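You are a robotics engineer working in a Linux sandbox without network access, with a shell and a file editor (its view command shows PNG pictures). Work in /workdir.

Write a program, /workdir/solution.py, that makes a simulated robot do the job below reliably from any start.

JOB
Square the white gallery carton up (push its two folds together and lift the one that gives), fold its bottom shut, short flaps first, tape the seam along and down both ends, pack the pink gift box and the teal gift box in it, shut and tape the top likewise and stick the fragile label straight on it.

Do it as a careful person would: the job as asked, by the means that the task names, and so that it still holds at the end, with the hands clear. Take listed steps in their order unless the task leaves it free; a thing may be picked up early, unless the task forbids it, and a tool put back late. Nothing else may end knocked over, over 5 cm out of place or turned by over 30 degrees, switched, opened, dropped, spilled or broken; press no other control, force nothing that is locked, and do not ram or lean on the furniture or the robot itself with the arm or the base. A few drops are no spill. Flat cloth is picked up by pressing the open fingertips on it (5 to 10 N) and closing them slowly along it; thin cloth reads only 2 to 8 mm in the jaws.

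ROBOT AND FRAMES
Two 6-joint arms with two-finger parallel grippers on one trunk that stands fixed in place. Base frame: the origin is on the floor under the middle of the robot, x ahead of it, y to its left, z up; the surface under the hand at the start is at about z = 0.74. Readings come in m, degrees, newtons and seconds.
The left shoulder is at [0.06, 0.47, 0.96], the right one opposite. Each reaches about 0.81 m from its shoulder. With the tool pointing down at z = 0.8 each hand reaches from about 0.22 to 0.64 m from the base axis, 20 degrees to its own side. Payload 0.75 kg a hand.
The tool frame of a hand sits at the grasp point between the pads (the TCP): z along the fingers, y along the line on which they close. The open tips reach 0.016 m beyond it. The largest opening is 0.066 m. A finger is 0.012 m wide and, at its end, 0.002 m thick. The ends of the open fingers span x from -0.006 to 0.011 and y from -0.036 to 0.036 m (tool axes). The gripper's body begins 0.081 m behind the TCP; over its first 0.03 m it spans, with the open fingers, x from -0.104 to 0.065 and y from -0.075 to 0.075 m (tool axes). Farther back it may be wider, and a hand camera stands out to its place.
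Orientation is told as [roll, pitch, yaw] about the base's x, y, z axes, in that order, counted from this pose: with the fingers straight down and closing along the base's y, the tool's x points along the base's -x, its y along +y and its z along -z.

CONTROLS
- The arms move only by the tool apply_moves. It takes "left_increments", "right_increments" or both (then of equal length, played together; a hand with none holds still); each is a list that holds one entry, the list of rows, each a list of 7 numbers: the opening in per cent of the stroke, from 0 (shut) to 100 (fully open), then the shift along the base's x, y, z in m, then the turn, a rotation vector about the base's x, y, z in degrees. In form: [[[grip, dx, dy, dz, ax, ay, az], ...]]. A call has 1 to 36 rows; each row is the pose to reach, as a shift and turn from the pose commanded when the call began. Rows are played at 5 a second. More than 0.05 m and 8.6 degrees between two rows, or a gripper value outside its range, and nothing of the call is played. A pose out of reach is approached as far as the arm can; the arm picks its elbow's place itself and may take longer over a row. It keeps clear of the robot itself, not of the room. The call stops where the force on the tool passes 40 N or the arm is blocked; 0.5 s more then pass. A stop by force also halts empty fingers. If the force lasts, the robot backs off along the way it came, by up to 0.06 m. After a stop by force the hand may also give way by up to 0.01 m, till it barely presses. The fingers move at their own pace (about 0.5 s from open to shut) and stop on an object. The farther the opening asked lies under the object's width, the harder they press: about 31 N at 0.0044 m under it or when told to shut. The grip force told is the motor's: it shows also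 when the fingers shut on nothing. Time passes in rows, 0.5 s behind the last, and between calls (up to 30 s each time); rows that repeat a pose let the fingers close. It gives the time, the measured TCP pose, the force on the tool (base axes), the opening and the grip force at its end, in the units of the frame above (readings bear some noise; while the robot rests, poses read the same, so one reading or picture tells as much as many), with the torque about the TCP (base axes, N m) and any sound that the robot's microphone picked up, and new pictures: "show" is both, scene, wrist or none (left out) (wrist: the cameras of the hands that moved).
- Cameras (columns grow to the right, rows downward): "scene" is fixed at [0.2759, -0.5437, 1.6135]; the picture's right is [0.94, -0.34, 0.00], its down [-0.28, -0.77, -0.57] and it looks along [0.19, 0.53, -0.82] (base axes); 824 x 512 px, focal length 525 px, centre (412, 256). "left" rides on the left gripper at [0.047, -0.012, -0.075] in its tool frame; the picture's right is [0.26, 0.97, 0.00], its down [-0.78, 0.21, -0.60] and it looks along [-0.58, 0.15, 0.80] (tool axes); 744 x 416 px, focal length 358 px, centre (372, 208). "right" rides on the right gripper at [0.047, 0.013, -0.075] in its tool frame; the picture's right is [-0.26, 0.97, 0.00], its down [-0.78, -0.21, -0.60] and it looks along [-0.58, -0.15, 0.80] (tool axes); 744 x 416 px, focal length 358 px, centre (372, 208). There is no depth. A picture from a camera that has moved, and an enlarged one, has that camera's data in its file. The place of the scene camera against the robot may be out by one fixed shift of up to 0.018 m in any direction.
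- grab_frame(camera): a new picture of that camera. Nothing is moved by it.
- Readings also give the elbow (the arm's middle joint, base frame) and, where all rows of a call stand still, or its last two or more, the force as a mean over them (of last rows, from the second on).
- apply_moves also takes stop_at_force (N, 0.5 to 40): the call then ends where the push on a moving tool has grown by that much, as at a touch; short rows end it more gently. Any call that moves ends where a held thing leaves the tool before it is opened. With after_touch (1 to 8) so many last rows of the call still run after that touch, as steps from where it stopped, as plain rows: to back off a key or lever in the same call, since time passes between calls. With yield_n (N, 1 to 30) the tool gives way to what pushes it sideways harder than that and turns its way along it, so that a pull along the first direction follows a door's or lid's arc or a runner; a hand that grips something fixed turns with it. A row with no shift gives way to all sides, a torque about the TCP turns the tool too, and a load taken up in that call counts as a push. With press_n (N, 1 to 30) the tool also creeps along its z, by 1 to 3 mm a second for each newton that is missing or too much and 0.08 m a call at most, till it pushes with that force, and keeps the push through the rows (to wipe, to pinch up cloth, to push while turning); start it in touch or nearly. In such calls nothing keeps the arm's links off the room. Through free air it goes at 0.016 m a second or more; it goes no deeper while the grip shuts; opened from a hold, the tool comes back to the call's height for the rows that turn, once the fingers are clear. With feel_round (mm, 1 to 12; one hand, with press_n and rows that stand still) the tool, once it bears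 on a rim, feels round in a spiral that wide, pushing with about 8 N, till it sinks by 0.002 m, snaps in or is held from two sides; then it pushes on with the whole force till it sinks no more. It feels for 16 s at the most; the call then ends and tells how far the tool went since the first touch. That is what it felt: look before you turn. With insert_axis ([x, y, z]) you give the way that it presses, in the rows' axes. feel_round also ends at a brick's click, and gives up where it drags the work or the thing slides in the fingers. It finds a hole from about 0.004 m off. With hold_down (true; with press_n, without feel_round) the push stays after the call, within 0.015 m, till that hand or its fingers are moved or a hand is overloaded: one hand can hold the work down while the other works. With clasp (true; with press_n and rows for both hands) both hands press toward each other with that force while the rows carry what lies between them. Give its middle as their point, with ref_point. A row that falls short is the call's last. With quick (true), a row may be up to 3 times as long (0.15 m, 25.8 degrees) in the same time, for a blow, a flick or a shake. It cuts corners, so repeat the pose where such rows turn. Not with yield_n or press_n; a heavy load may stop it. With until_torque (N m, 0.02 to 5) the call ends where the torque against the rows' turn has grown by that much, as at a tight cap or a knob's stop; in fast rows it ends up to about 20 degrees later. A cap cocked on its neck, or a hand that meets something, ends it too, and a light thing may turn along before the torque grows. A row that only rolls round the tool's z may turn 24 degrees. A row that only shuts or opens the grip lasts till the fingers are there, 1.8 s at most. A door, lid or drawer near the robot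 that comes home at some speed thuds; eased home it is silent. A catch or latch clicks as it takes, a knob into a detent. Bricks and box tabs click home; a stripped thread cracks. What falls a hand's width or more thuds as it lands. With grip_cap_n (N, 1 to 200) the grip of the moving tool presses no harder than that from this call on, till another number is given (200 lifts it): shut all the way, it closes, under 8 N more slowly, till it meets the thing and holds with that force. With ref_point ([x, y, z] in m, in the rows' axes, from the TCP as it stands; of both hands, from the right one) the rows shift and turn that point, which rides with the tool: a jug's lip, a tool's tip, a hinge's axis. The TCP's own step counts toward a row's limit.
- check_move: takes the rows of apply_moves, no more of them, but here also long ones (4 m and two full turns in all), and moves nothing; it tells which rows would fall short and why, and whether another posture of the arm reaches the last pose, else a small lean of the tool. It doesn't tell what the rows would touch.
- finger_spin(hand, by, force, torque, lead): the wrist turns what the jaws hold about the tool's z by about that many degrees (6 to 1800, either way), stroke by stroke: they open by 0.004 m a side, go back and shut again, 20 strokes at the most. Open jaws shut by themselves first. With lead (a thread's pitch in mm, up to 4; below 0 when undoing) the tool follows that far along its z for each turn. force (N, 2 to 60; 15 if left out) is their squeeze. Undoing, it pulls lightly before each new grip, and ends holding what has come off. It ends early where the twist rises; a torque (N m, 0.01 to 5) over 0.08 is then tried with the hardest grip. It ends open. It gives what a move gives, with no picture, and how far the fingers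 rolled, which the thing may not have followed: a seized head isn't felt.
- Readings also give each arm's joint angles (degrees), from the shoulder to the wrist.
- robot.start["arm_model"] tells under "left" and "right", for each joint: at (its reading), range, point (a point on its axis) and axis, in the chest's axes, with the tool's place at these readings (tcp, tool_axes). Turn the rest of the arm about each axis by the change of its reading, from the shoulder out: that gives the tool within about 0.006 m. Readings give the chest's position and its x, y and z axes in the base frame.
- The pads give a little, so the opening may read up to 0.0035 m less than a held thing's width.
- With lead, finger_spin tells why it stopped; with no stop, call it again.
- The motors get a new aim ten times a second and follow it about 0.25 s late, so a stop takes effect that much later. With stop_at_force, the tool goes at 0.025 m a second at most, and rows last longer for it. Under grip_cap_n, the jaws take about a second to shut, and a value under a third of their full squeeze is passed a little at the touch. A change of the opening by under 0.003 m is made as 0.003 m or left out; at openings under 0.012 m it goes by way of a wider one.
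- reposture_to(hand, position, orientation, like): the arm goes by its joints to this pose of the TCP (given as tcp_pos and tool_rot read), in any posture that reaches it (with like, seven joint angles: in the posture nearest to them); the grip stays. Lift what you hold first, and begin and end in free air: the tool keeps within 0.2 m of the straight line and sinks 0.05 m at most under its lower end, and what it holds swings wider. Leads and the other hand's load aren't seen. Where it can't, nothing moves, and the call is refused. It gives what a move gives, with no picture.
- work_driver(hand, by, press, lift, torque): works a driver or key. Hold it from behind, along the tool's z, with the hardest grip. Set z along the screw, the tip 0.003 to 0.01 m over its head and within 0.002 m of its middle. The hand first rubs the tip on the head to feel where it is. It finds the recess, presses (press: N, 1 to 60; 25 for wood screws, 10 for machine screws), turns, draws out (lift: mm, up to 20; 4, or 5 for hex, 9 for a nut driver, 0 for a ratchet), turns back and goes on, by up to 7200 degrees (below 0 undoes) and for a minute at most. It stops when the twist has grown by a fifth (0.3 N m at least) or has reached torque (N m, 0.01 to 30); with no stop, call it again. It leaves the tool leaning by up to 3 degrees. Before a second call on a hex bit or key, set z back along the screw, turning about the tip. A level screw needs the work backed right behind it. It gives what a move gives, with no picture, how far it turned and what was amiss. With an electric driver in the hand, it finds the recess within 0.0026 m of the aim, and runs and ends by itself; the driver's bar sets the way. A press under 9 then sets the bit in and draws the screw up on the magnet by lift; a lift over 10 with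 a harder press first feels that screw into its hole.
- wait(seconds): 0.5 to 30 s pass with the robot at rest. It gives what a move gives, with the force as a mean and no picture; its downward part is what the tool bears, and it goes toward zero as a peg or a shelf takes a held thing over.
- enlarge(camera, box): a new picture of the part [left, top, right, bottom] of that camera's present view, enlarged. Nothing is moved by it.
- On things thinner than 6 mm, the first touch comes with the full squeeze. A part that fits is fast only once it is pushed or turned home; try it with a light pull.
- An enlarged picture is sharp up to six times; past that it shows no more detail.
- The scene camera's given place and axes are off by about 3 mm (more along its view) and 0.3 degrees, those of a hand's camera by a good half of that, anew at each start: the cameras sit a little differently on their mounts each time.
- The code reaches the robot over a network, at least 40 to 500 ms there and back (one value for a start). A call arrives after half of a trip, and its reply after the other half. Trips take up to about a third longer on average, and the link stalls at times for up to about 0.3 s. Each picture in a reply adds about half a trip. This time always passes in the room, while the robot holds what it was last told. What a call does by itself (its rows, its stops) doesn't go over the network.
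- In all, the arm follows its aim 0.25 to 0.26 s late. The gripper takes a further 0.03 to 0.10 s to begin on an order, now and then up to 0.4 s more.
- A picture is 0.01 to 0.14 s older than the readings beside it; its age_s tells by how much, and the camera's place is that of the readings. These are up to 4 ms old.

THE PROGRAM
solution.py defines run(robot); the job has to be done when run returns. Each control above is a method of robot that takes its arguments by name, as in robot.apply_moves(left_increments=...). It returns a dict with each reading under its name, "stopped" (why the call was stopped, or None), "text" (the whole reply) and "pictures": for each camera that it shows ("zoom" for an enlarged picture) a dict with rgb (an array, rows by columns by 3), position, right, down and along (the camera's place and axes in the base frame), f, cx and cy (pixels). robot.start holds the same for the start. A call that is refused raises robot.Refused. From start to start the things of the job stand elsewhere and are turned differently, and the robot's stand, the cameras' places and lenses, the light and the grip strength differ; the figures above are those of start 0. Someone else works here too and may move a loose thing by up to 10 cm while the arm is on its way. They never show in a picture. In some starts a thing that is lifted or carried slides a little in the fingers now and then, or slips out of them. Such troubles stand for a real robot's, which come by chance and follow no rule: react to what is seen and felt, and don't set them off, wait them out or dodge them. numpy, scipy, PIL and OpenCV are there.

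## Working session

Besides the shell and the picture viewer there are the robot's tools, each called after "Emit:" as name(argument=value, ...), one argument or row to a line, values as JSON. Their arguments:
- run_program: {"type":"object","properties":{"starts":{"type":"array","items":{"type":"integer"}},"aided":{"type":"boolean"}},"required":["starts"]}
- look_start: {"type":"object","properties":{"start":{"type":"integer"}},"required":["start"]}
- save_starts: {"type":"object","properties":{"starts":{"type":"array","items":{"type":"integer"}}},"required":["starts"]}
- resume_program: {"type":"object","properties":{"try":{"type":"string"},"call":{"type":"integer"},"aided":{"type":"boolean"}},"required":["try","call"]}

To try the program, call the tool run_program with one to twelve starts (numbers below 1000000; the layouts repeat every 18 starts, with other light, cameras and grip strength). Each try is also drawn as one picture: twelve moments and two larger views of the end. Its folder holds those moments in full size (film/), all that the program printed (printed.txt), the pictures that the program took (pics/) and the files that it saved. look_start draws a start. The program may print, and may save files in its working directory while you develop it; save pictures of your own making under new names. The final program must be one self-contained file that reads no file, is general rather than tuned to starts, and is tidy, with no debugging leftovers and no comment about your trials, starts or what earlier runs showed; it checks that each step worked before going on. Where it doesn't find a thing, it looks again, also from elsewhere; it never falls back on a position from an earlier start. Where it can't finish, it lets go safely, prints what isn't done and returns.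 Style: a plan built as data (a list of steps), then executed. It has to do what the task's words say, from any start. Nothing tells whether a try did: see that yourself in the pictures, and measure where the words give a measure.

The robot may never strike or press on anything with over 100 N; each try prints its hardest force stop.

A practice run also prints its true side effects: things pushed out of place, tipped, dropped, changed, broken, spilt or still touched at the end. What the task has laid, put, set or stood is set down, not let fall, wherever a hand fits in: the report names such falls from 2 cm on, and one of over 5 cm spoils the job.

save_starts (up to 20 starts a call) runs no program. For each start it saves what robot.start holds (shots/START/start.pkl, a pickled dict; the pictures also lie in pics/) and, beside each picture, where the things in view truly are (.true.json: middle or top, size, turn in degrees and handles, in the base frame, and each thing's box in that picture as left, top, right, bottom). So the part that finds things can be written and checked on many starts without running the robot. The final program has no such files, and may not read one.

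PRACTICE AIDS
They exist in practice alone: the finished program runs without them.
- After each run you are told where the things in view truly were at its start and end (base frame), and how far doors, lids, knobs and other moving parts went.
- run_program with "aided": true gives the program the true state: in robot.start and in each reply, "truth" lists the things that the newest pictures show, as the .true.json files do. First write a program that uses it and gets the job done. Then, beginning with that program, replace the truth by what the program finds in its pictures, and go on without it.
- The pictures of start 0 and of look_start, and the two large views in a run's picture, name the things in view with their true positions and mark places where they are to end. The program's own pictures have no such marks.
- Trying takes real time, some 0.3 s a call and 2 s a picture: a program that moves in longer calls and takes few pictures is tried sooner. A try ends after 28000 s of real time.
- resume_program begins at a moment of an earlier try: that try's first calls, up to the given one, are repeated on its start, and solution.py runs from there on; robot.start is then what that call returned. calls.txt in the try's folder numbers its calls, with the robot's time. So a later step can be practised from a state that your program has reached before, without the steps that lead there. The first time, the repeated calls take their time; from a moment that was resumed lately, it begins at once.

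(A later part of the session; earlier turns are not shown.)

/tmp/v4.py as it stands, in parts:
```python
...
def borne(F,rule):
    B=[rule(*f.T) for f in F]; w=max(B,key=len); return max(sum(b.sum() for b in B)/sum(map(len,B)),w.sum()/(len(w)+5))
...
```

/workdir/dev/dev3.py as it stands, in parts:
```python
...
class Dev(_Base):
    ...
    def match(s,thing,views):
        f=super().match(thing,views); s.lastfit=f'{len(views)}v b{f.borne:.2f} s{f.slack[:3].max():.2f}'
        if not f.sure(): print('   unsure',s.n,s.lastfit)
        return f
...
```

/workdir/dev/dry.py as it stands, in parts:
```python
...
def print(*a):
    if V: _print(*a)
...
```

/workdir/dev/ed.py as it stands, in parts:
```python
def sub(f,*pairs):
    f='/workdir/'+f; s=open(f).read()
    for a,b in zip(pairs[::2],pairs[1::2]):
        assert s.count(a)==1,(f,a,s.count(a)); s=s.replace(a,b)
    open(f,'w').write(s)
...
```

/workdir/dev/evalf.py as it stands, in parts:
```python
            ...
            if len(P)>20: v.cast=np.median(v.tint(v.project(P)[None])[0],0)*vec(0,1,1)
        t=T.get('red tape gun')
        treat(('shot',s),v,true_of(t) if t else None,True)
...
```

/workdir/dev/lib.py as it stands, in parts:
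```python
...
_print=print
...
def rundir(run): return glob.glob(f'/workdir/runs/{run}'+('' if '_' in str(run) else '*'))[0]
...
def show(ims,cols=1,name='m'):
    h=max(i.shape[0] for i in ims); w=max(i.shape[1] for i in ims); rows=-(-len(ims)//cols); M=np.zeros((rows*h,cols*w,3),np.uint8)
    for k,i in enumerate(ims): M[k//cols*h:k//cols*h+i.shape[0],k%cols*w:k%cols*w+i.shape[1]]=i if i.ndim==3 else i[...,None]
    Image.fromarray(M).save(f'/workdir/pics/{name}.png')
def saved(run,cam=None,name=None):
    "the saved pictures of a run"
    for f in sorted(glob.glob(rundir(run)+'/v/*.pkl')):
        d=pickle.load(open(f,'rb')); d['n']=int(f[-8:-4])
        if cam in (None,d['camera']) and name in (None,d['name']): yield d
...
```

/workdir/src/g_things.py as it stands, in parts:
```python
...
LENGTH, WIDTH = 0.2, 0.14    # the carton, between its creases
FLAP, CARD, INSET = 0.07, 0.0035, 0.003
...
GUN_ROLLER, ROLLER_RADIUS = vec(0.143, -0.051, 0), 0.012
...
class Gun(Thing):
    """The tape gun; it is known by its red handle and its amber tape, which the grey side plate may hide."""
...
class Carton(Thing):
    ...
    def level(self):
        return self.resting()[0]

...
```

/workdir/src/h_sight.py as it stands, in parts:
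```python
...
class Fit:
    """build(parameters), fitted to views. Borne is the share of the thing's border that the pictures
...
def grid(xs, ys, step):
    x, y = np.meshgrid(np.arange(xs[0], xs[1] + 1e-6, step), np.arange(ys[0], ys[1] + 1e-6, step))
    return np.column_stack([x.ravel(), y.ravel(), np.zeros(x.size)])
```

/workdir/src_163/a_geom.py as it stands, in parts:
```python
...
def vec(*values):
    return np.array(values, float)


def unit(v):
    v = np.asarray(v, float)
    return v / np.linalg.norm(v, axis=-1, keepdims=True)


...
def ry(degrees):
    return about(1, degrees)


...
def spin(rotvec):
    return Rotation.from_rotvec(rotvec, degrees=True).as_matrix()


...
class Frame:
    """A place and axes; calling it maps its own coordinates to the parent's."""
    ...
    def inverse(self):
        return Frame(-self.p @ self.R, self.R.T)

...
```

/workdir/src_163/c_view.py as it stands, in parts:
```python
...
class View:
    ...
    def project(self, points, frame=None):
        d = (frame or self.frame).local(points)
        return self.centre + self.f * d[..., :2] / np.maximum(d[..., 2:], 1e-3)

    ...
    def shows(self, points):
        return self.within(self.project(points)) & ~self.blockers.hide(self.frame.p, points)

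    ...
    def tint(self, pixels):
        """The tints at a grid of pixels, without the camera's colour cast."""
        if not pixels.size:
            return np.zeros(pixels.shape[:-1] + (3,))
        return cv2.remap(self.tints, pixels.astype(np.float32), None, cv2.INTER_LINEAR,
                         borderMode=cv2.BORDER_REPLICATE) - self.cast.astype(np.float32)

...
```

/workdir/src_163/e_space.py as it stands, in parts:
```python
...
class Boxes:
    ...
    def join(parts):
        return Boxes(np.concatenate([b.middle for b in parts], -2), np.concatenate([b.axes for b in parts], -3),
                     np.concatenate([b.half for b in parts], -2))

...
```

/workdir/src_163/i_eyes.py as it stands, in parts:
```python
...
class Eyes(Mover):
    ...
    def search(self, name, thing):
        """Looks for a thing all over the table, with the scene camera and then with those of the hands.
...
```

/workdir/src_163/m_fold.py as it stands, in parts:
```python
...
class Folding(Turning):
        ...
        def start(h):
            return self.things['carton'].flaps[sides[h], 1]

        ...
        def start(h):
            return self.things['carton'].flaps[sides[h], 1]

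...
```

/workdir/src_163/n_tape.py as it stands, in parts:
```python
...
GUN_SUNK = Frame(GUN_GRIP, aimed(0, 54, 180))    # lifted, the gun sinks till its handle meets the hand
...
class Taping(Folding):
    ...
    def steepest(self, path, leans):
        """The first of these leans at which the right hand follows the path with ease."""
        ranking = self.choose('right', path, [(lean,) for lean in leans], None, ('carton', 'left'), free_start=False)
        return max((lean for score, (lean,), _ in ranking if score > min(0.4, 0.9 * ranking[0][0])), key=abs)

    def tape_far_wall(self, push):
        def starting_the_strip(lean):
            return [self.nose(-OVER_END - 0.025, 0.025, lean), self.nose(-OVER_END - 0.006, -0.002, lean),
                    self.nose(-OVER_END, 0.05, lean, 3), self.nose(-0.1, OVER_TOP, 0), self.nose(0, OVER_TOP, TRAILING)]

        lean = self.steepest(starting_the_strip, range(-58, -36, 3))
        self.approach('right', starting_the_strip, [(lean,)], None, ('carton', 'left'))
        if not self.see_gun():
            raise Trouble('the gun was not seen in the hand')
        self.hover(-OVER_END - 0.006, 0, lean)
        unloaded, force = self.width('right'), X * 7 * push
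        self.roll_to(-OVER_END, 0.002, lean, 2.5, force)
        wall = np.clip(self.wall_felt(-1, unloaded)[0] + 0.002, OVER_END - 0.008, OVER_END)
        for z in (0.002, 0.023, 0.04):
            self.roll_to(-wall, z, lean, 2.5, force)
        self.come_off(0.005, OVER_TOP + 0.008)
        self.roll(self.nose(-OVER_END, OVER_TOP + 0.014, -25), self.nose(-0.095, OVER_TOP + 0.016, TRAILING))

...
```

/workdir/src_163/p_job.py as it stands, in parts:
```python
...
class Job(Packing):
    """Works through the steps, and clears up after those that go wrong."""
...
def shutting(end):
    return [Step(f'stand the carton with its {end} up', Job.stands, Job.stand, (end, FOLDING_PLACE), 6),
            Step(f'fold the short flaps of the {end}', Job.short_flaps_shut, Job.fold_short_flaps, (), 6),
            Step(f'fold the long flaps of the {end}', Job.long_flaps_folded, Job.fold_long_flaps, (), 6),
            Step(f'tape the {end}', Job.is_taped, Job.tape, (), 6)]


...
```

```bash
cd /workdir; for s in 1040 1050 1046 1059 1022 1030; do dev/sum 170 170 1 | grep "start$s" | cut -c1-330; grep -vE "^(==|  see|  fold|  search|   unsure|   [0-9]+ [lr] |  gun|  held|  TEXT|  STOP|gauge|  repose|tape (scene|right|left))" runs/170_start$s/log.txt | cut -c1-140; done; echo; grep -E "^tape (scene|right|left)|^== (6|13) " runs/170_start1040/log.txt
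```

```text
#### 170_start1040 0@1,57 1@57,68 2@68,92,126,164,187 3@188,204 4@204,220,241 5@245,271 6@272,390,507,627,745,856 7@868,901,920 8@920,943,976 9@981,1015,1048 10@1053,1069 11@1069,1093 12@1097,1121 13@1122,1218 14@1230 15@1235,1265 16@1266,1283
square the carton up: the finger has missed the lower flap
   at 121 ['lift_fold:1761']
finished 2741.0
end call 1287 real 4329 cpu 160
#### 170_start1050 0@1,56 1@56,62 2@62,84,118,143 3@144,161 4@162,179,202 5@206,230 6@231,321 7@333,360,380 8@381,402,433 9@438,456,487 10@492,508 11@508,533 12@537,560 13@561,671 14@682 15@688,717 16@718,730
finished 1525.7
end call 734 real 2393 cpu 107
#### 170_start1046 0@1,55 1@55,62 2@62,88,130,155 3@156,174 4@174,188,208 5@212,237 6@238,331 7@342,371,389 8@389,412,443 9@448,472,494,524 10@529,543 11@543,568 12@572,598 13@599,691 14@702 15@707,740 16@741,753
pack the teal gift box: stopped in row 13 (left hand): the held thing left the tool; the commanded pose is now the measured one
   at 467 ['relay:2549', 'shift_gift:2522', 'go:1555', 'move:516', 'play:492']
finished 1439.8
end call 757 real 2237 cpu 95
#### 170_start1059 0@1,59 1@59,69 2@69,93,131,157 3@158,176 4@177,195,213 5@217,262 6@263,352,458 7@469,502,522 8@523,544,577 9@583,600,630 10@636,653 11@654,676 12@680,705 13@706,807 14@818 15@824,850 16@851,867
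finished 1705.5
end call 871 real 2705 cpu 133
#### 170_start1022 0@1,51 1@51,58 2@58,83,120,142 3@142,158 4@158,172,193,219 5@222,245 6@245,348 7@358,386,401 8@401,422,448 9@453,474,500 10@505,522 11@522,545 12@548,569 13@569,668 14@678 15@678,714 16@714,726
finished 1645.9
end call 729 real 2493 cpu 96
#### 170_start1030 0@1,61 1@61,85 2@85,106,135,170,193 3@193,209 4@209,226,249 5@252,277 6@277,371 7@381,413,429 8@429,450,480 9@485,504,532 10@537,554 11@554,575 12@578,603 13@603,619,724,819,925 14@935 15@935,962 16@962,974
square the carton up: the finger has missed the lower flap
   at 131 ['lift_fold:1761']
tape the top: stopped in row 6 (right hand): the held thing left the tool; the commanded pose is now the measured one
   at 614 ['take_gun:2121', 'go:1555', 'move:516', 'play:492']
tape the top: the right hand cannot reach [0.238 0.078 0.954] (joints [89. nan nan nan nan nan])
   at 811 ['tape_near_wall:2913', 'tape_near_wall:2364', 'hover:2284', 'roll:2908', 'roll:2267', 'go:1555', 'move:515', 'follow:254']
finished 2167.1
end call 977 real 3463 cpu 111

== 6 tape the bottom @273 t598.5
== 6 tape the bottom @390 t842.6
tape scene ...............###
tape right ############......
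tape left ......######...###
== 6 tape the bottom @507 t1086.8
tape scene ...............###
tape right ############.##...
tape left ......######...###
== 6 tape the bottom @627 t1341.2
tape scene ...............###
tape right ############.##...
tape left ......######...###
== 6 tape the bottom @745 t1594.6
tape scene ...............###
tape right ############.##...
tape left ......######...###
== 6 tape the bottom @856 t1837.1
tape scene ...............###
tape right ###############...
tape left ......######...###
== 13 tape the top @1123 t2370.2
== 13 tape the top @1218 t2584.9
tape scene .........###...###
tape right ###############...
tape left ############...###
```

```bash
cd /workdir; dev/log 170_start1030 2000 150 | awk '/== 13/{p=1} /== 14/{p=0} p' | grep -vE "^   [0-9]+ [lr] " | cut -c1-125 | head -64; grep -E "^tape (scene|right|left)|^== (6|13) " runs/170_start1059/log.txt; cat > /tmp/a.py <<'E'
exec(open('/workdir/dev/lib.py').read())
ims=[]
for run,spans in (('170_start1040',((390,400),(507,517),(856,868))),('170_start1059',((352,362),(458,469))),('170_start1030',((724,735),))):
  for d in saved(run,'right','carton'):
    if not any(a<d['n']<b for a,b in spans): continue
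    v=d['view']; F=d['things']['carton'].level(); im=v.rgb.copy()
    pieces=[F@Frame(vec(-(LENGTH/2+CARD),0,z),ry(-90)) for z in (0.008,0.025,0.041)]
    P=np.array([p(grid((-0.003,0.003),(-0.015,0.015),0.006)) for p in pieces]); B=np.array([[p(0,y,0) for y in (-.04,.04)] for p in pieces])
    _print(run,d['n'],'warm',np.median(v.tint(v.project(P))[...,1],1).round(2),'bare',v.tint(v.project(B))[...,1].max(1).round(2),'shown',v.shows(P.reshape(-1,3)).reshape(3,-1).mean(1).round(1),'facing',[round(unit(v.frame.p-p.p)@p.R[:,2],2) for p in pieces])
    for u in v.project(P.reshape(-1,3)): cv2.circle(im,tuple(int(x) for x in u),1,(0,255,0),-1)
    ims.append(cv2.resize(im,None,fx=0.8,fy=0.8))
show(ims[:6],3)
E
python3 /tmp/a.py
```

```text
== 13 tape the top @603 t1331.9
  see 608 gun 2v b0.84 s0.05 T[ 461 -534  769] yaw-6.0 tilt0 d[-3  0  0] dyaw0.8
  STOP 613 stopped in row 6 (right hand): the held thing left the tool; the commanded pose is now the measured one
tape the top: stopped in row 6 (right hand): the held thing left the tool; the commanded pose is now the measured one
   at 614 ['take_gun:2121', 'go:1555', 'move:516', 'play:492']
  see 620 gun 1v b0.80 s0.06 T[ 450 -536  769] yaw-5.0 tilt0 d[-2  0  0] dyaw-0.2
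== 13 tape the top @619 t1371.7
  see 624 gun 2v b0.86 s0.05 T[ 450 -536  769] yaw-5.0 tilt0 d[-2  0  0] dyaw-0.0
  see 639 carton 2v b0.91 s0.16 T[ 415 -151  792] psi131 up1.00 sk1 [91,45,87,42] [90,90,91,90] | d[-3  1  2] r[-1  0  0] sk-
  see 647 carton 2v b0.92 s0.09 T[ 415 -151  792] psi130 up1.00 sk1 [91,90,90,90] [90,90,91,90] | d[-3  1  1] r[0 0 0] sk-0 [
  gun 650 [-47 -17  -4] [ 1.4  2.3 -1. ] [ 0 -1 -3] 
  gun 652 [-47 -17  -4] [ 1.8  2.2 -1.6] [-1 -2 -3] 
  TEXT 657 ['heard: rip']
  gun felt [112   1] 0.3
  TEXT 659 ['heard: rip']
  TEXT 661 ['heard: rip']
  gun 668 [-54 -18  -7] [ 0.2  2.1 -2.3] [ 2 -4 -4] 
  TEXT 674 ['heard: rip']
  TEXT 676 ['heard: rip']
  TEXT 677 ['heard: rip']
  TEXT 682 ['heard: rip']
  TEXT 683 ['heard: rip']
  TEXT 684 ['heard: rip']
== near wall @687 t1506.2
  gun 695 [-57 -17  -7] [ 6.1  8.5 -5.1] [ 1 -9  7] 
  gun felt [97 54] 0.0
  gun felt [96 45] 0.0
  gun felt [97 38] 0.0
  TEXT 717 ['heard: snap']
== 13 tape the top @724 t1603.8
  see 725 carton 1v b0.93 s0.06 T[ 415 -154  792] psi129 up1.00 sk1 [93,90,92,90] [90,90,91,90] | d[-3  2  1] r[0 0 0] sk-0 [
tape scene ############......
tape right ###############...
tape left ############......
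  see 738 gun 2v b0.79 s0.05 T[ 447 -474  769] yaw-9.0 tilt0 d[-2  1  0] dyaw0.5
  see 754 carton 2v b0.96 s0.13 T[ 415 -154  792] psi130 up1.00 sk1 [93,90,92,90] [90,90,91,90] | d[-3  1  1] r[0 0 0] sk-0 [
  see 762 carton 2v b0.91 s0.14 T[ 415 -155  792] psi129 up1.00 sk1 [93,90,92,90] [90,90,91,90] | d[-4  2  1] r[0 0 0] sk-0 [
  gun 765 [-49 -17  -1] [ 1.2  0.4 -1.1] [-1 -1 -2] 
  gun 767 [-49 -17  -1] [ 1.2  0.3 -1.3] [ 0 -2 -2] 
  TEXT 772 ['heard: rip, snap, rip']
  gun felt [120  -6] 1.1
  TEXT 774 ['heard: snap, rip']
  TEXT 775 ['heard: rip']
  TEXT 777 ['heard: rip']
  gun 783 [-58 -17  -4] [-0.6  0.5 -1.3] [ 0 -4 -5] 
  TEXT 789 ['heard: rip']
  TEXT 792 ['heard: rip']
  TEXT 793 ['heard: rip']
  TEXT 798 ['heard: rip']
  TEXT 799 ['heard: rip']
  TEXT 800 ['heard: rip']
== near wall @802 t1759.0
  gun 810 [-55 -18 -11] [ 0.8 -6.9 -2.8] [ 3 -3  5] 
tape the top: the right hand cannot reach [0.238 0.078 0.954] (joints [89. nan nan nan nan nan])
   at 811 ['tape_near_wall:2913', 'tape_near_wall:2364', 'hover:2284', 'roll:2908', 'roll:2267', 'go:1555', 'move:515', 'foll
  TEXT 812 ['heard: snap']
  see 820 gun 1v b0.70 s0.06 T[ 447 -479  769] yaw-9.0 tilt0 d[-3  1  0] dyaw-0.1
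== 13 tape the top @819 t1816.8
  see 821 carton 1v b0.92 s0.06 T[ 416 -155  792] psi129 up1.00 sk1 [94,90,93,91] [90,90,91,90] | d[-3  2  1] r[0 0 0] sk-0 [
tape scene ############......
tape right ###############...
tape left ############...#..
  see 834 gun 2v b0.82 s0.05 T[ 447 -479  769] yaw-9.0 tilt0 d[-2  1  0] dyaw-0.1
  see 851 carton 2v b0.96 s0.13 T[ 416 -155  792] psi129 up1.00 sk1 [94,90,93,91] [90,90,91,90] | d[-3  1  2] r[-1  0  0] sk-
== 6 tape the bottom @264 t534.8
== 6 tape the bottom @352 t714.1
tape scene ############......
tape right ###############...
tape left ############......
== 6 tape the bottom @458 t924.1
tape scene ############...###
tape right ###############...
tape left ############...###
== 13 tape the top @707 t1384.6
== 13 tape the top @807 t1578.4
tape scene ############...###
tape right ###############...
tape left ############...###
170_start1040 397 warm [-0.02 -0.01 -0.02] bare [-0.02 -0.01 -0.02] shown [1. 1. 1.] facing [np.float64(0.49), np.float64(0.52), np.float64(0.55)]
170_start1040 514 warm [0.17 1.22 1.22] bare [-0.01 -0.02 -0.02] shown [1. 1. 1.] facing [np.float64(0.49), np.float64(0.52), np.float64(0.54)]
170_start1040 863 warm [1.22 1.23 1.25] bare [-0.01 -0.01 -0.02] shown [1. 1. 1.] facing [np.float64(0.48), np.float64(0.51), np.float64(0.54)]
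170_start1059 358 warm [1.23 1.23 1.23] bare [0.02 0.02 0.02] shown [1. 1. 1.] facing [np.float64(0.47), np.float64(0.5), np.float64(0.53)]
170_start1059 464 warm [1.24 1.24 1.24] bare [0.02 0.02 0.02] shown [1. 1. 1.] facing [np.float64(0.48), np.float64(0.5), np.float64(0.53)]
170_start1030 729 warm [1.26 1.27 1.12] bare [ 0.   -0.   -0.01] shown [1. 1. 1.] facing [np.float64(0.49), np.float64(0.52), np.float64(0.55)]
```

View /workdir/pics/m.png

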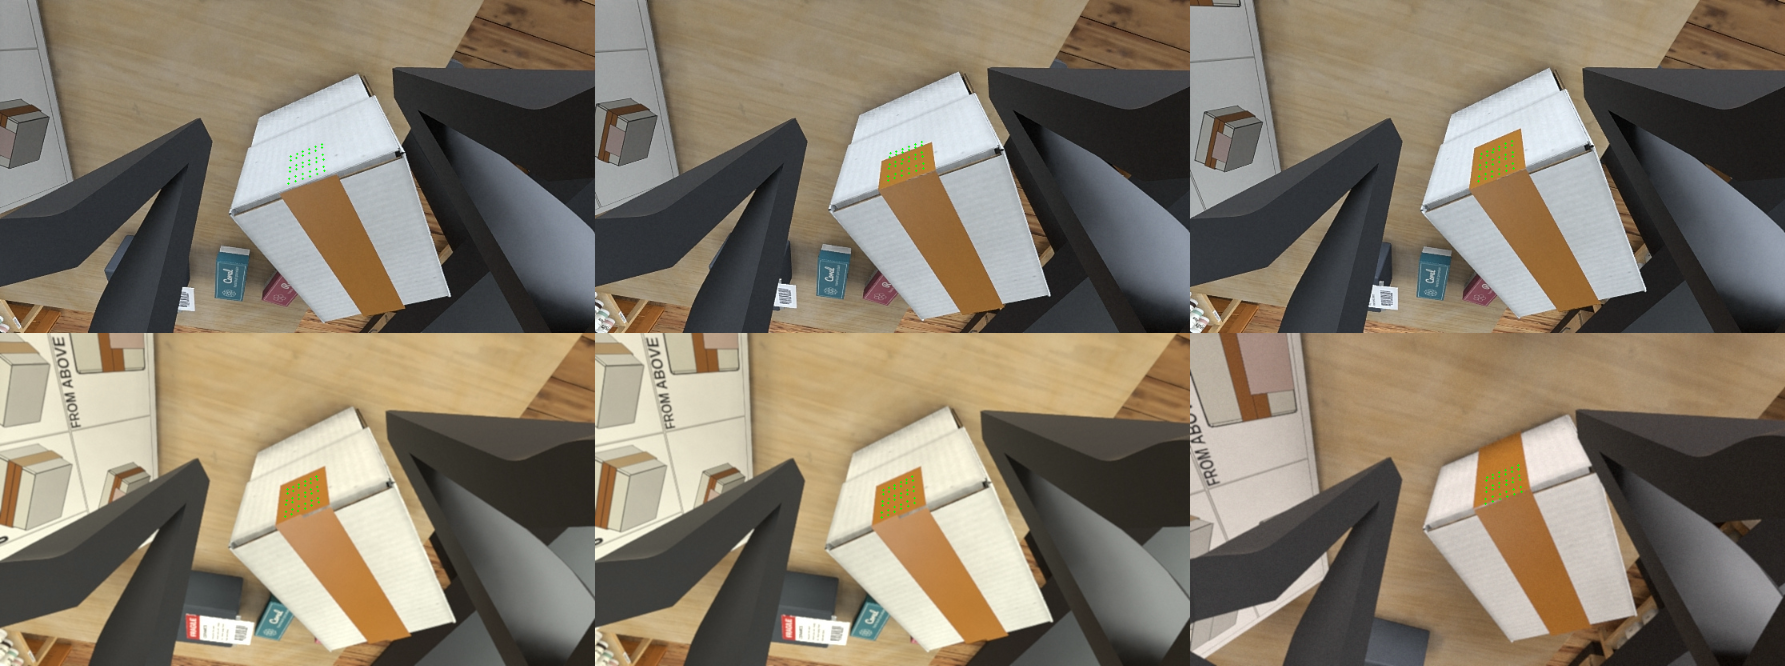

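```bash
cd /workdir; grep -E "^  gun|^gauge|^== (6|13) " runs/170_start1040/log.txt | cut -c1-70 | head -48 | paste - - | column -t -s$'\t'; grep -E "^  gun|^gauge" runs/170_start1059/log.txt | head -9 | paste - - ; cat > /tmp/g.py <<'E'
exec(open('/workdir/dev/lib.py').read())
import re
for run in sys.argv[1:]:
    log=open(rundir(run)+'/log.txt').read(); files=sorted(glob.glob(rundir(run)+'/v/*.pkl')); N=[int(f[-8:-4]) for f in files]
    gauge=np.array(re.search(r'gauge \[(.*)\]',log)[1].split(),float)/1000; last=None
    for m in re.finditer(r'gun (\d+) \[(.*?)\] \[(.*?)\]',log):
        n=int(m[1]); G=Frame(np.array(m[2].split(),float)/1000,spin(np.array(m[3].split(),float))@GUN_SUNK.R)
        a,b=[pickle.load(open(files[N.index(k)],'rb')) for k in (n-1,n)]
        pose=a['pose']['right']; gun=Gun(pose@G.inverse()); V=[a['view'],b['view']]; t=b['truth']['red tape gun']
        f=Fit(lambda p:gun,(1e-4,),V,())
        def err(G):
            F=pose@G.inverse(); c,hp=np.array(t['centre']),np.array(t['handles'][0]); T=Frame(c,spin(np.degrees(np.cross(unit(F.R@vec(-0.0935,-0.017,0)),unit(hp-c))))@F.R)
            return np.linalg.norm(F(GUN_ROLLER)-T(GUN_ROLLER)-gauge)*1000
        near='near wall' in log[max(0,m.start()-120):m.start()]
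        if near or err(G)>6: _print(run[-4:],n,'near' if near else '    ',f'b{f.borne:.2f}',[(int(o.borne.sum()),int(np.abs(o.side).sum())) for o in f.outlines],f'err {err(G):.0f}',f'kept {err(last):.0f}' if last and near else '')
        last=G
E
python3 /tmp/g.py 170_start1040 170_start1030 170_start1059 170_start1050 170_start1046 170_start1022 169_start150 169_start1067
```

```text
gauge [-9  3  0]	  gun 291 [-49 -19 -11] [ 0.3  2.5 -0.7] [-8  0  0] 
  gun 293 [-49 -19 -11] [ 0.6  2.6 -1.2] [-8 -1  0] 	  gun felt [115   4] 0.3
  gun 307 [-54 -18  -7] [-0.1  3.  -2.5] [-7  0 -3] 	  gun 331 [-53 -18 -13] [-2.6 16.  -0.4] [-24 -10   1] 
  gun felt [107  52] 0.0	  gun 392 [-49 -19 -10] [0.2 2.2 0.3] [-10   2   0] 
  gun 394 [-49 -18 -10] [0.6 2.1 0.2] [-9  2  0] 	
1040 365 near b0.70 [(14, 20), (0, 0)] err 2 kept 5
1040 484 near b0.75 [(15, 20), (0, 0)] err 4 kept 3
1040 597 near b0.46 [(13, 28), (0, 0)] err 2 kept 18
1040 719 near b0.73 [(19, 26), (0, 0)] err 5 kept 2
1040 831 near b0.74 [(20, 27), (0, 0)] err 3 kept 4
1040 1193 near b0.83 [(25, 30), (0, 0)] err 5 kept 4
1030 322      b0.91 [(30, 40), (86, 89)] err 8 
1030 347 near b0.76 [(41, 54), (0, 0)] err 5 kept 8
1030 652      b0.98 [(96, 96), (52, 55)] err 7 
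1030 668      b0.95 [(48, 53), (87, 89)] err 9 
1030 695 near b0.67 [(80, 120), (0, 0)] err 29 kept 14
1030 783      b0.96 [(58, 62), (88, 90)] err 7 
1030 810 near b0.78 [(31, 40), (0, 0)] err 21 kept 8
1030 862      b0.98 [(97, 97), (54, 57)] err 7 
1030 864      b0.98 [(96, 96), (50, 53)] err 9 
1030 880      b0.97 [(55, 59), (88, 89)] err 6 
1030 906 near b0.92 [(47, 51), (0, 0)] err 4 kept 10
1059 293      b0.81 [(47, 63), (41, 45)] err 6 
1059 307      b0.96 [(43, 52), (111, 111)] err 9 
1059 331 near b0.46 [(11, 24), (0, 0)] err 49 kept 11
1059 410      b0.96 [(45, 50), (88, 88)] err 8 
1059 435 near b0.43 [(9, 21), (0, 0)] err 10 kept 11
1059 753      b0.94 [(41, 56), (88, 89)] err 12 
1059 782 near b0.67 [(12, 18), (0, 0)] err 14 kept 12
bash: column: command not found
Traceback (most recent call last):
  File "/tmp/g.py", line 15, in <module>
    if near or err(G)>6: _print(run[-4:],n,'near' if near else '    ',f'b{f.borne:.2f}',[(int(o.borne.sum()),int(np.abs(o.side).sum())) for o in f.outlines],f'err {err(G):.0f}',f'kept {err(last):.0f}' if last and near else '')
                                                                                              ^^^^^^^
AttributeError: 'Outline' object has no attribute 'borne'
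```

```bash
cd /workdir; dev/log 170_start1040 3000 150 | awk '/== 6/{p=1} /== 7/{p=0} p' | grep -E "gun|== 6|heard|see .* carton 2v" | sed -E "s/T\[.*\| //; s/  TEXT ([0-9]+) \['heard: (.*)'\]/\1:\2/" | cut -c1-75 | awk '/^[0-9]+:/{printf "%s ",$0; next} {print ""; printf "%s ",$0}' | cut -c1-170 | head -75
```

```text
== 6 tape the bottom @272 t598.5 
  see 277 carton 2v b0.92 s0.09 d[-5 -1  0] r[0 0 0] sk0 [0,1,1,1] [0,-2,0, 
   289 r taking_the_gun [0, 19] 
  see 292 gun 2v b0.75 s0.06 T[ 519 -521  769] yaw8.0 tilt0 d[-7 -1  0] dya 
  see 307 carton 2v b0.94 s0.10 d[-6 -1  0] r[0 0 0] sk1 [0,2,0,0] [0,-1,0, 
  see 315 carton 2v b0.91 s0.08 d[-6  0  0] r[0 0 0] sk1 [0,-1,-2,-1] [0,0, 
  gun 318 [-45 -18  -2] [-1.3  0.6 -1. ] [-6 -3  0]  
  gun 320 [-45 -18  -2] [-1.4  0.6 -1.4] [-6 -3  0]  
  gun felt [115  -7] 1.1 
  gun 342 [-47 -17   1] [ 0.7  0.5 -1.5] [-6  1  1]  348:rip 349:rip 350:rip 351:rip 354:rip 355:rip 356:rip 
  gun 365 [-47 -17   1] [-0.8  0.6 -0.2] [-5  1 -2]  372:rip 
  gun felt [111  37] 0.6 373:rip 374:rip 375:rip 376:rip 382:snap 
   386 r laying_the_gun [0, 19] 
== 6 tape the bottom @390 t842.6 
   403 r taking_the_gun [0, 19] 
  see 406 gun 2v b0.75 s0.06 T[ 506 -549  769] yaw8.0 tilt0 d[-7 -1  0] dya 
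   407 r taking_the_gun [0, 19] 
  see 410 gun 2v b0.76 s0.06 T[ 506 -549  769] yaw8.0 tilt0 d[-7 -2  0] dya 
  see 424 carton 2v b0.92 s0.07 d[-6  0  1] r[0 0 0] sk0 [-1,-1,-4,-1] [1,0 
  see 432 carton 2v b0.90 s0.11 d[-6  1  1] r[0 0 0] sk1 [-1,-1,-4,-1] [1,- 
  gun 435 [-41 -18   3] [-1.1 -3.  -0.6] [-6 -3  0]  
  gun 437 [-41 -18   3] [-1.3 -3.  -1. ] [-6 -3  0]  
  gun felt [116  -7] 1.1 451:rip 454:rip 
  gun 459 [-42 -17   6] [ 0.8 -2.9 -1.4] [-6  1  0]  465:rip 467:rip 468:rip 469:rip 472:rip 473:rip 474:rip 
  gun 484 [-42 -17   6] [-0.5 -3.9 -0.3] [-5  2 -2]  491:rip 
  gun felt [109  46] 0.2 492:rip 493:rip 495:rip 499:snap 
   503 r laying_the_gun [0, 19] 
== 6 tape the bottom @507 t1086.8 
   520 r taking_the_gun [0, 19] 
  see 523 gun 2v b0.75 s0.06 T[ 513 -548  769] yaw8.0 tilt0 d[-7 -1  0] dya 
  see 538 carton 2v b0.93 s0.07 d[-6  0  0] r[0 0 0] sk1 [-1,-1,-4,-1] [1,1 
  see 545 carton 2v b0.90 s0.11 d[-6  1  1] r[0 0 0] sk1 [-1,-1,-4,-1] [1,0 
  gun 548 [-48 -18  -5] [-1.3  2.3 -0.7] [-6 -2  0]  
  gun 550 [-49 -18  -5] [-1.5  2.3 -1.2] [-7 -2 -1]  
  gun felt [116  -8] 1.6 
  gun 572 [-50 -17  -4] [ 1.6  3.1 -1.1] [-5  0  0]  577:rip 580:rip 582:rip 585:rip, rip 586:rip 587:rip 588:rip 589:rip 
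  gun 597 [-48 -19  -3] [-0.4  8.6  1.1] [-5 -1 -2]  
  gun felt [88 60] 0.0 609:rip 
  gun felt [108  30] 1.1 611:rip 619:snap 
   623 r laying_the_gun [0, 19] 
== 6 tape the bottom @627 t1341.2 
   640 r taking_the_gun [0, 19] 
  see 643 gun 2v b0.73 s0.06 T[ 507 -552  769] yaw9.0 tilt0 d[-6 -1  0] dya 
   644 r taking_the_gun [0, 19] 
  see 647 gun 2v b0.76 s0.06 T[ 507 -552  769] yaw9.0 tilt0 d[-7 -1  0] dya 
  see 662 carton 2v b0.92 s0.07 d[-6  0  0] r[0 0 0] sk1 [-1,-1,-5,-1] [1,0 
  see 668 carton 2v b0.92 s0.11 d[-6  1  1] r[0 0 0] sk1 [-1,-1,-5,-1] [1,0 
  gun 671 [-44 -18  -3] [-1.3  0.7 -0.6] [-6 -2  0]  
  gun 673 [-44 -18  -3] [-1.4  0.8 -0.9] [-6 -2  0]  
  gun felt [115  -7] 1.1 
  gun 695 [-44 -17  -1] [ 1.   1.  -1.4] [-5  1  0]  701:rip 703:rip 704:rip 705:rip 708:rip 709:rip 710:rip 711:rip 
  gun 719 [-45 -19  -1] [-0.8  0.   1.2] [-5 -1 -3]  726:rip 
  gun felt [94 59] 0.0 731:rip 
  gun felt [110  33] 0.6 732:rip 733:rip 737:snap 
   741 r laying_the_gun [0, 19] 
== 6 tape the bottom @745 t1594.6 
   758 r taking_the_gun [0, 19] 
  see 761 gun 2v b0.74 s0.06 T[ 511 -550  769] yaw7.0 tilt0 d[-7 -1  0] dya 
  see 776 carton 2v b0.93 s0.07 d[-6  0  0] r[0 0 0] sk0 [-2,-1,-5,-1] [1,0 
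  see 781 carton 2v b0.90 s0.11 d[-6  1  1] r[0 0 0] sk1 [-2,-1,-5,-1] [1,0 
  gun 784 [-45 -17   3] [-0.6 -2.9 -0.3] [-7 -1  0]  
  gun 786 [-45 -17   4] [-0.6 -2.7 -0.5] [-7 -1  0]  
  gun felt [115  -5] 1.1 798:rip 801:rip 
  gun 807 [-47 -18   5] [ 1.2 -2.7 -1.4] [-6  0  0]  813:rip 814:rip 815:rip 816:rip 819:rip 820:rip 821:rip 
  gun 831 [-47 -18   4] [ 0.2 -3.1  0.3] [-6  0 -2]  838:rip 
  gun felt [108  39] 0.4 839:rip 840:rip 841:rip 842:rip 848:snap 
   852 r laying_the_gun [0, 19] 
== 6 tape the bottom @856 t1837.1 
```

```bash
cd /workdir; python3 - <<'E'
import glob,re
for f in sorted(glob.glob('runs/1[4-7][0-9]_*/log.txt')):
    L=open(f).read(); out=[]
    for m in re.finditer(r'starting_the_strip \[(?:np.\w+\()?(-?\d+).*?gun felt \[ *(-?\d+) +(-?\d+)\] (-?[\d.]+)\n(.*?)  gun \d+',L,re.S):
        r=re.search(r'tape right .{12}(...)',L[m.end():])
        out.append(f"{m[1]}:{m[2]},{m[3]},w{m[4]},rip{m[5].count('rip')},{r and r[1]}")
    if out: print(f.split('/')[1].replace('start',''),' '.join(out))
E
grep -n "def tape_far_wall" -A16 src/n_tape.py | head -3
```

```text
144_128 -58:114,6,w0.3,rip2,### -49:115,-4,w0.6,rip2,###
144_129 -58:108,11,w0.0,rip1,### -49:113,-4,w1.1,rip4,###
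144_130 -58:112,11,w0.0,rip1,### -49:112,4,w0.3,rip4,###
144_131 -52:112,10,w0.1,rip2,### -49:112,1,w0.3,rip3,###
144_132 -58:118,0,w0.4,rip2,### -49:116,-1,w0.4,rip2,###
144_133 -58:113,8,w0.1,rip2,### -49:118,-2,w0.6,rip2,###
144_134 -58:111,6,w0.2,rip2,### -49:116,-3,w0.5,rip2,###
144_135 -58:111,8,w0.0,rip2,### -49:113,-1,w1.0,rip2,###
144_136 -58:112,10,w0.0,rip2,### -49:114,3,w0.3,rip2,###
144_137 -58:116,6,w0.3,rip2,### -46:119,-5,w1.0,rip3,###
162_141 -52:116,-2,w1.0,rip1,###
162_147 -55:114,10,w0.0,rip2,###
169_1067 -55:113,8,w0.0,rip2,### -46:107,9,w0.0,rip3,###
169_150 -58:114,1,w0.3,rip1,### -49:116,-1,w0.6,rip2,###
170_1022 -58:112,9,w0.0,rip2,### -49:114,2,w0.3,rip2,###
170_1030 -52:113,6,w0.2,rip2,### -49:112,1,w0.3,rip2,### -49:120,-6,w1.1,rip3,### -49:121,-8,w1.4,rip2,###
170_1040 -58:115,-7,w1.1,rip0,... -58:116,-7,w1.1,rip2,.## -58:116,-8,w1.6,rip0,.## -58:115,-7,w1.1,rip0,.## -52:115,-5,w1.1,rip2,### -49:114,-2,w1.1,rip2,###
170_1046 -58:116,6,w0.2,rip2,### -49:117,-2,w0.4,rip2,###
170_1050 -55:114,3,w0.3,rip2,### -49:113,5,w0.0,rip2,###
170_1059 -52:115,4,w0.3,rip2,### -52:113,-3,w1.0,rip1,### -46:118,-8,w1.1,rip2,###
224:    def tape_far_wall(self, push):
225-        def starting_the_strip(lean):
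226-            return [self.nose(-OVER_END - 0.025, 0.025, lean), self.nose(-OVER_END - 0.006, -0.002, lean),
```

```bash
cd /workdir; cat > /tmp/e.py <<'E'
exec(open('/workdir/dev/ed.py').read())
sub('src/n_tape.py','''        lean = self.steepest(starting_the_strip, range(-58, -36, 3))
''','''        most = 58 if self.strips[self.end] == 1 else 52    # a further strip is begun at another slant
        lean = self.steepest(starting_the_strip, range(-most, -36, 3))
''')
sub('src/p_job.py','''Job.is_taped, Job.tape, (), 6)''','''Job.is_taped, Job.tape, (), 8)''')
E
python3 /tmp/e.py; awk 'length>120' src/*.py; rm -rf src_171; cp -r src src_171; timeout 400 python3 dev/dry.py 2>&1 | tail -4 | cut -c1-200; dev/final; cp solution.py final_171.py; python3 -m pyflakes solution.py 2>&1 | head -5; diff final_163.py solution.py | grep -c '^[<>]'; grep -nE "open\(|pickle|truth|print\(" solution.py
```

```text
14 ok [] ['push_wall:131 l-trunk 3']
15 ok [] ['push_wall:131 l-trunk 3']
16 ok [] []
17 ok [] []
unused ['__matmul__', '_end', '__call__', '__add__', '__sub__'] lines 2804 longest 120
shows_its_mark {'view'}
stand {'_end'}
python3.13: No module named pyflakes
26
2768:                print(f'{step.what}: {trouble}')
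2802:            print('Not done: ' + '; '.join(later.what for later in PLAN[i:]))
2804:    print('The carton is packed, taped and labelled.')
```

Emit:
run_program(
  starts=[160,161,162,163,164,165,166,167,168,169,170,171],
)

```text
start 160: the program ran to its end; ended at 1541 s after 713 calls; force stops 0; side effects: none; picture: runs/171_start160/film.png
truly, at the start (base frame, m): white gallery carton middle [0.42, -0.02, 0.742], turned -90.0 degrees; pink gift box middle [0.306, 0.225, 0.757], turned -108.0 degrees; white gallery carton inside top [0.375, -0.02, 0.813], turned -90.0 degrees; teal gift box middle [0.43, 0.257, 0.757], turned -107.0 degrees; fragile label middle [0.55, 0.254, 0.815], turned -86.0 degrees; white gallery carton left bottom flap middle [0.338, 0.01, 0.748], turned to 0.0 degrees (shut 90.0, open 0.0); white gallery carton front bottom flap middle [0.334, -0.02, 0.742], turned to 0.0 degrees (shut 90.0, open 0.0); white gallery carton left wall middle [0.42, 0.01, 0.748], turned to 2.0 degrees (shut 90.0, open 0.0); white gallery carton left top flap middle [0.502, 0.01, 0.748], turned to 0.0 degrees (shut 90.0, open 0.0); white gallery carton back bottom flap middle [0.334, -0.16, 0.751], turned to 0.0 degrees (shut 90.0, open 0.0); white gallery carton front top flap middle [0.506, -0.02, 0.742], turned to 0.0 degrees (shut 90.0, open 0.0); white gallery carton back wall middle [0.42, -0.16, 0.751], turned to 178.0 degrees (shut 90.0, open 0.0); white gallery carton right bottom flap middle [0.338, -0.19, 0.744], turned to -0.0 degrees (shut 90.0, open 0.0); white gallery carton right wall middle [0.42, -0.19, 0.744], turned to 2.0 degrees (shut 90.0, open 0.0); white gallery carton back top flap middle [0.506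, -0.16, 0.751], turned to 0.0 degrees (shut 90.0, open 0.0); white gallery carton right top flap middle [0.502, -0.19, 0.744], turned to -0.0 degrees (shut 90.0, open 0.0)
truly, at the end (base frame, m): white gallery carton middle [0.459, -0.098, 0.792], turned -45.0 degrees; fragile label middle [0.433, -0.132, 0.845], turned -135.0 degrees; red tape gun middle [0.453, -0.441, 0.769], turned 5.0 degrees; label feeder middle [0.575, 0.256, 0.777], turned -86.0 degrees
truly, parts that move: white gallery carton left bottom flap turns from 90 (shut) to 0 (open) degrees: 0 at the start, 0 to 156.6 on the way, 89.7 at the end; white gallery carton front bottom flap turns from 90 (shut) to 0 (open) degrees: 0 at the start, -1.5 to 90.7 on the way, 90 at the end; white gallery carton left wall turns from 90 (shut) to 0 (open) degrees: 2 at the start, 2 to 135 on the way, 88.4 at the end; white gallery carton left top flap turns from 90 (shut) to 0 (open) degrees: 0 at the start, 0 to 158.3 on the way, 94.1 at the end; white gallery carton back bottom flap turns from 90 (shut) to 0 (open) degrees: 0 at the start, -1.5 to 90.5 on the way, 90 at the end; white gallery carton front top flap turns from 90 (shut) to 0 (open) degrees: 0 at the start, -1.7 to 90.6 on the way, 90.5 at the end; white gallery carton back wall turns from 90 (shut) to 0 (open) degrees: 178 at the start, 45 to 178 on the way, 91.6 at the end; white gallery carton right bottom flap turns from 90 (shut) to 0 (open) degrees: -0 at the start, -0 to 159 on the way, 89.7 at the end
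The carton is packed, taped and labelled.

start 161: the program ran to its end; ended at 1378 s after 700 calls; force stops 0; side effects: none; picture: runs/171_start161/film.png
truly, at the start (base frame, m): white gallery carton middle [0.42, -0.07, 0.742], turned -90.0 degrees; pink gift box middle [0.33, 0.168, 0.757], turned -72.0 degrees; white gallery carton inside top [0.375, -0.07, 0.813], turned -90.0 degrees; teal gift box middle [0.423, 0.19, 0.757], turned -93.0 degrees; fragile label middle [0.554, 0.19, 0.815], turned -90.0 degrees; white gallery carton left bottom flap middle [0.338, -0.04, 0.748], turned to 0.0 degrees (shut 90.0, open 0.0); white gallery carton front bottom flap middle [0.334, -0.07, 0.742], turned to 0.0 degrees (shut 90.0, open 0.0); white gallery carton left wall middle [0.42, -0.04, 0.748], turned to 2.0 degrees (shut 90.0, open 0.0); white gallery carton back bottom flap middle [0.334, -0.21, 0.751], turned to 0.0 degrees (shut 90.0, open 0.0); white gallery carton back wall middle [0.42, -0.21, 0.751], turned to 178.0 degrees (shut 90.0, open 0.0); white gallery carton right bottom flap middle [0.338, -0.24, 0.744], turned to -0.0 degrees (shut 90.0, open 0.0); white gallery carton left top flap middle [0.502, -0.04, 0.748], turned to 0.0 degrees (shut 90.0, open 0.0); white gallery carton front top flap middle [0.506, -0.07, 0.742], turned to 0.0 degrees (shut 90.0, open 0.0); white gallery carton right wall middle [0.42, -0.24, 0.744], turned to 2.0 degrees (shut 90.0, open 0.0); white gallery carton back top flap middle [0.506, -0.21, 0.751], turned to 0.0 degrees (shut 90.0, open 0.0); white gallery carton right top flap middle [0.502, -0.24, 0.744], turned to -0.0 degrees (shut 90.0, open 0.0)
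truly, at the end (base frame, m): white gallery carton middle [0.465, -0.099, 0.792], turned -46.0 degrees; fragile label middle [0.434, -0.133, 0.845], turned -136.0 degrees; red tape gun middle [0.451, -0.515, 0.769], turned 17.0 degrees; label feeder middle [0.58, 0.19, 0.777], turned -90.0 degrees
truly, parts that move: white gallery carton left bottom flap turns from 90 (shut) to 0 (open) degrees: 0 at the start, -0.4 to 161.4 on the way, 89.7 at the end; white gallery carton front bottom flap turns from 90 (shut) to 0 (open) degrees: 0 at the start, -1.5 to 90.7 on the way, 90 at the end; white gallery carton left wall turns from 90 (shut) to 0 (open) degrees: 2 at the start, 2 to 135 on the way, 88.2 at the end; white gallery carton back bottom flap turns from 90 (shut) to 0 (open) degrees: 0 at the start, -0.7 to 90.5 on the way, 90 at the end; white gallery carton back wall turns from 90 (shut) to 0 (open) degrees: 178 at the start, 45 to 178 on the way, 91.8 at the end; white gallery carton right bottom flap turns from 90 (shut) to 0 (open) degrees: -0 at the start, -0 to 152.5 on the way, 89.7 at the end; white gallery carton left top flap turns from 90 (shut) to 0 (open) degrees: 0 at the start, 0 to 160.5 on the way, 96.5 at the end; white gallery carton front top flap turns from 90 (shut) to 0 (open) degrees: 0 at the start, -1.7 to 90.7 on the way, 90.6 at the end
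The carton is packed, taped and labelled.

start 162: the program ran to its end; ended at 1408 s after 721 calls; force stops 0; side effects: none; picture: runs/171_start162/film.png
truly, at the start (base frame, m): white gallery carton middle [0.47, -0.123, 0.742], turned -90.0 degrees; pink gift box middle [0.365, 0.158, 0.757], turned -86.0 degrees; white gallery carton inside top [0.426, -0.123, 0.813], turned -90.0 degrees; teal gift box middle [0.498, 0.142, 0.757], turned -96.0 degrees; fragile label middle [0.591, 0.168, 0.815], turned -96.0 degrees; white gallery carton left bottom flap middle [0.388, -0.093, 0.748], turned to 0.0 degrees (shut 90.0, open 0.0); white gallery carton front bottom flap middle [0.384, -0.123, 0.742], turned to 0.0 degrees (shut 90.0, open 0.0); white gallery carton back bottom flap middle [0.383, -0.263, 0.751], turned to 0.0 degrees (shut 90.0, open 0.0); white gallery carton left wall middle [0.47, -0.093, 0.748], turned to 2.0 degrees (shut 90.0, open 0.0); white gallery carton right bottom flap middle [0.387, -0.293, 0.744], turned to -0.0 degrees (shut 90.0, open 0.0); white gallery carton back wall middle [0.47, -0.263, 0.751], turned to 178.0 degrees (shut 90.0, open 0.0); white gallery carton right wall middle [0.47, -0.293, 0.744], turned to 2.0 degrees (shut 90.0, open 0.0); white gallery carton left top flap middle [0.553, -0.093, 0.748], turned to 0.0 degrees (shut 90.0, open 0.0); white gallery carton front top flap middle [0.557, -0.124, 0.742], turned to 0.0 degrees (shut 90.0, open 0.0); white gallery carton back top flap middle [0.556, -0.264, 0.751], turned to 0.0 degrees (shut 90.0, open 0.0); white gallery carton right top flap middle [0.552, -0.294, 0.744], turned to -0.0 degrees (shut 90.0, open 0.0)
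truly, at the end (base frame, m): white gallery carton middle [0.467, -0.1, 0.792], turned -45.0 degrees; fragile label middle [0.44, -0.133, 0.845], turned -136.0 degrees; red tape gun middle [0.502, -0.532, 0.769], turned 10.0 degrees; white gallery carton back wall middle [0.367, -0.203, 0.792], turned to 91.5 degrees (shut 90.0, open 0.0); white gallery carton back top flap middle [0.392, -0.178, 0.843], turned to 90.2 degrees (shut 90.0, open 0.0); white gallery carton right top flap middle [0.463, -0.199, 0.839], turned to 90.3 degrees (shut 90.0, open 0.0); white gallery carton right wall middle [0.488, -0.224, 0.792], turned to 88.5 degrees (shut 90.0, open 0.0); white gallery carton front top flap middle [0.441, -0.125, 0.843], turned to 90.4 degrees (shut 90.0, open 0.0); white gallery carton left top flap middle [0.371, -0.104, 0.839], turned to 91.0 degrees (shut 90.0, open 0.0); label feeder middle [0.617, 0.165, 0.777], turned -96.0 degrees
truly, parts that move: white gallery carton left bottom flap turns from 90 (shut) to 0 (open) degrees: 0 at the start, 0 to 155.6 on the way, 89.7 at the end; white gallery carton front bottom flap turns from 90 (shut) to 0 (open) degrees: 0 at the start, -0.3 to 90.6 on the way, 90 at the end; white gallery carton back bottom flap turns from 90 (shut) to 0 (open) degrees: 0 at the start, -0.5 to 90.6 on the way, 90 at the end; white gallery carton left wall turns from 90 (shut) to 0 (open) degrees: 2 at the start, 2 to 135 on the way, 88.5 at the end; white gallery carton right bottom flap turns from 90 (shut) to 0 (open) degrees: -0 at the start, -0 to 156.9 on the way, 89.7 at the end; white gallery carton back wall turns from 90 (shut) to 0 (open) degrees: 178 at the start, 45 to 178 on the way, 91.5 at the end; white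 gallery carton right wall turns from 90 (shut) to 0 (open) degrees: 2 at the start, 2 to 135 on the way, 88.5 at the end; white gallery carton left top flap turns from 90 (shut) to 0 (open) degrees: 0 at the start, 0 to 153 on the way, 91 at the end
The carton is packed, taped and labelled.

start 163: the program ran to its end; ended at 1414 s after 729 calls; force stops 0; side effects: none; picture: runs/171_start163/film.png
truly, at the start (base frame, m): white gallery carton middle [0.52, -0.17, 0.742], turned -90.0 degrees; pink gift box middle [0.409, 0.09, 0.757], turned -75.0 degrees; white gallery carton inside top [0.475, -0.17, 0.813], turned -90.0 degrees; teal gift box middle [0.528, 0.114, 0.757], turned -74.0 degrees; fragile label middle [0.648, 0.107, 0.815], turned -89.0 degrees; white gallery carton back bottom flap middle [0.434, -0.31, 0.751], turned to 0.0 degrees (shut 90.0, open 0.0); white gallery carton front bottom flap middle [0.434, -0.17, 0.742], turned to 0.0 degrees (shut 90.0, open 0.0); white gallery carton left bottom flap middle [0.438, -0.14, 0.748], turned to 0.0 degrees (shut 90.0, open 0.0); white gallery carton back wall middle [0.52, -0.31, 0.751], turned to 178.0 degrees (shut 90.0, open 0.0); white gallery carton left wall middle [0.52, -0.14, 0.748], turned to 2.0 degrees (shut 90.0, open 0.0); white gallery carton back top flap middle [0.606, -0.31, 0.751], turned to 0.0 degrees (shut 90.0, open 0.0); white gallery carton front top flap middle [0.606, -0.17, 0.742], turned to 0.0 degrees (shut 90.0, open 0.0); white gallery carton left top flap middle [0.602, -0.14, 0.748], turned to 0.0 degrees (shut 90.0, open 0.0)
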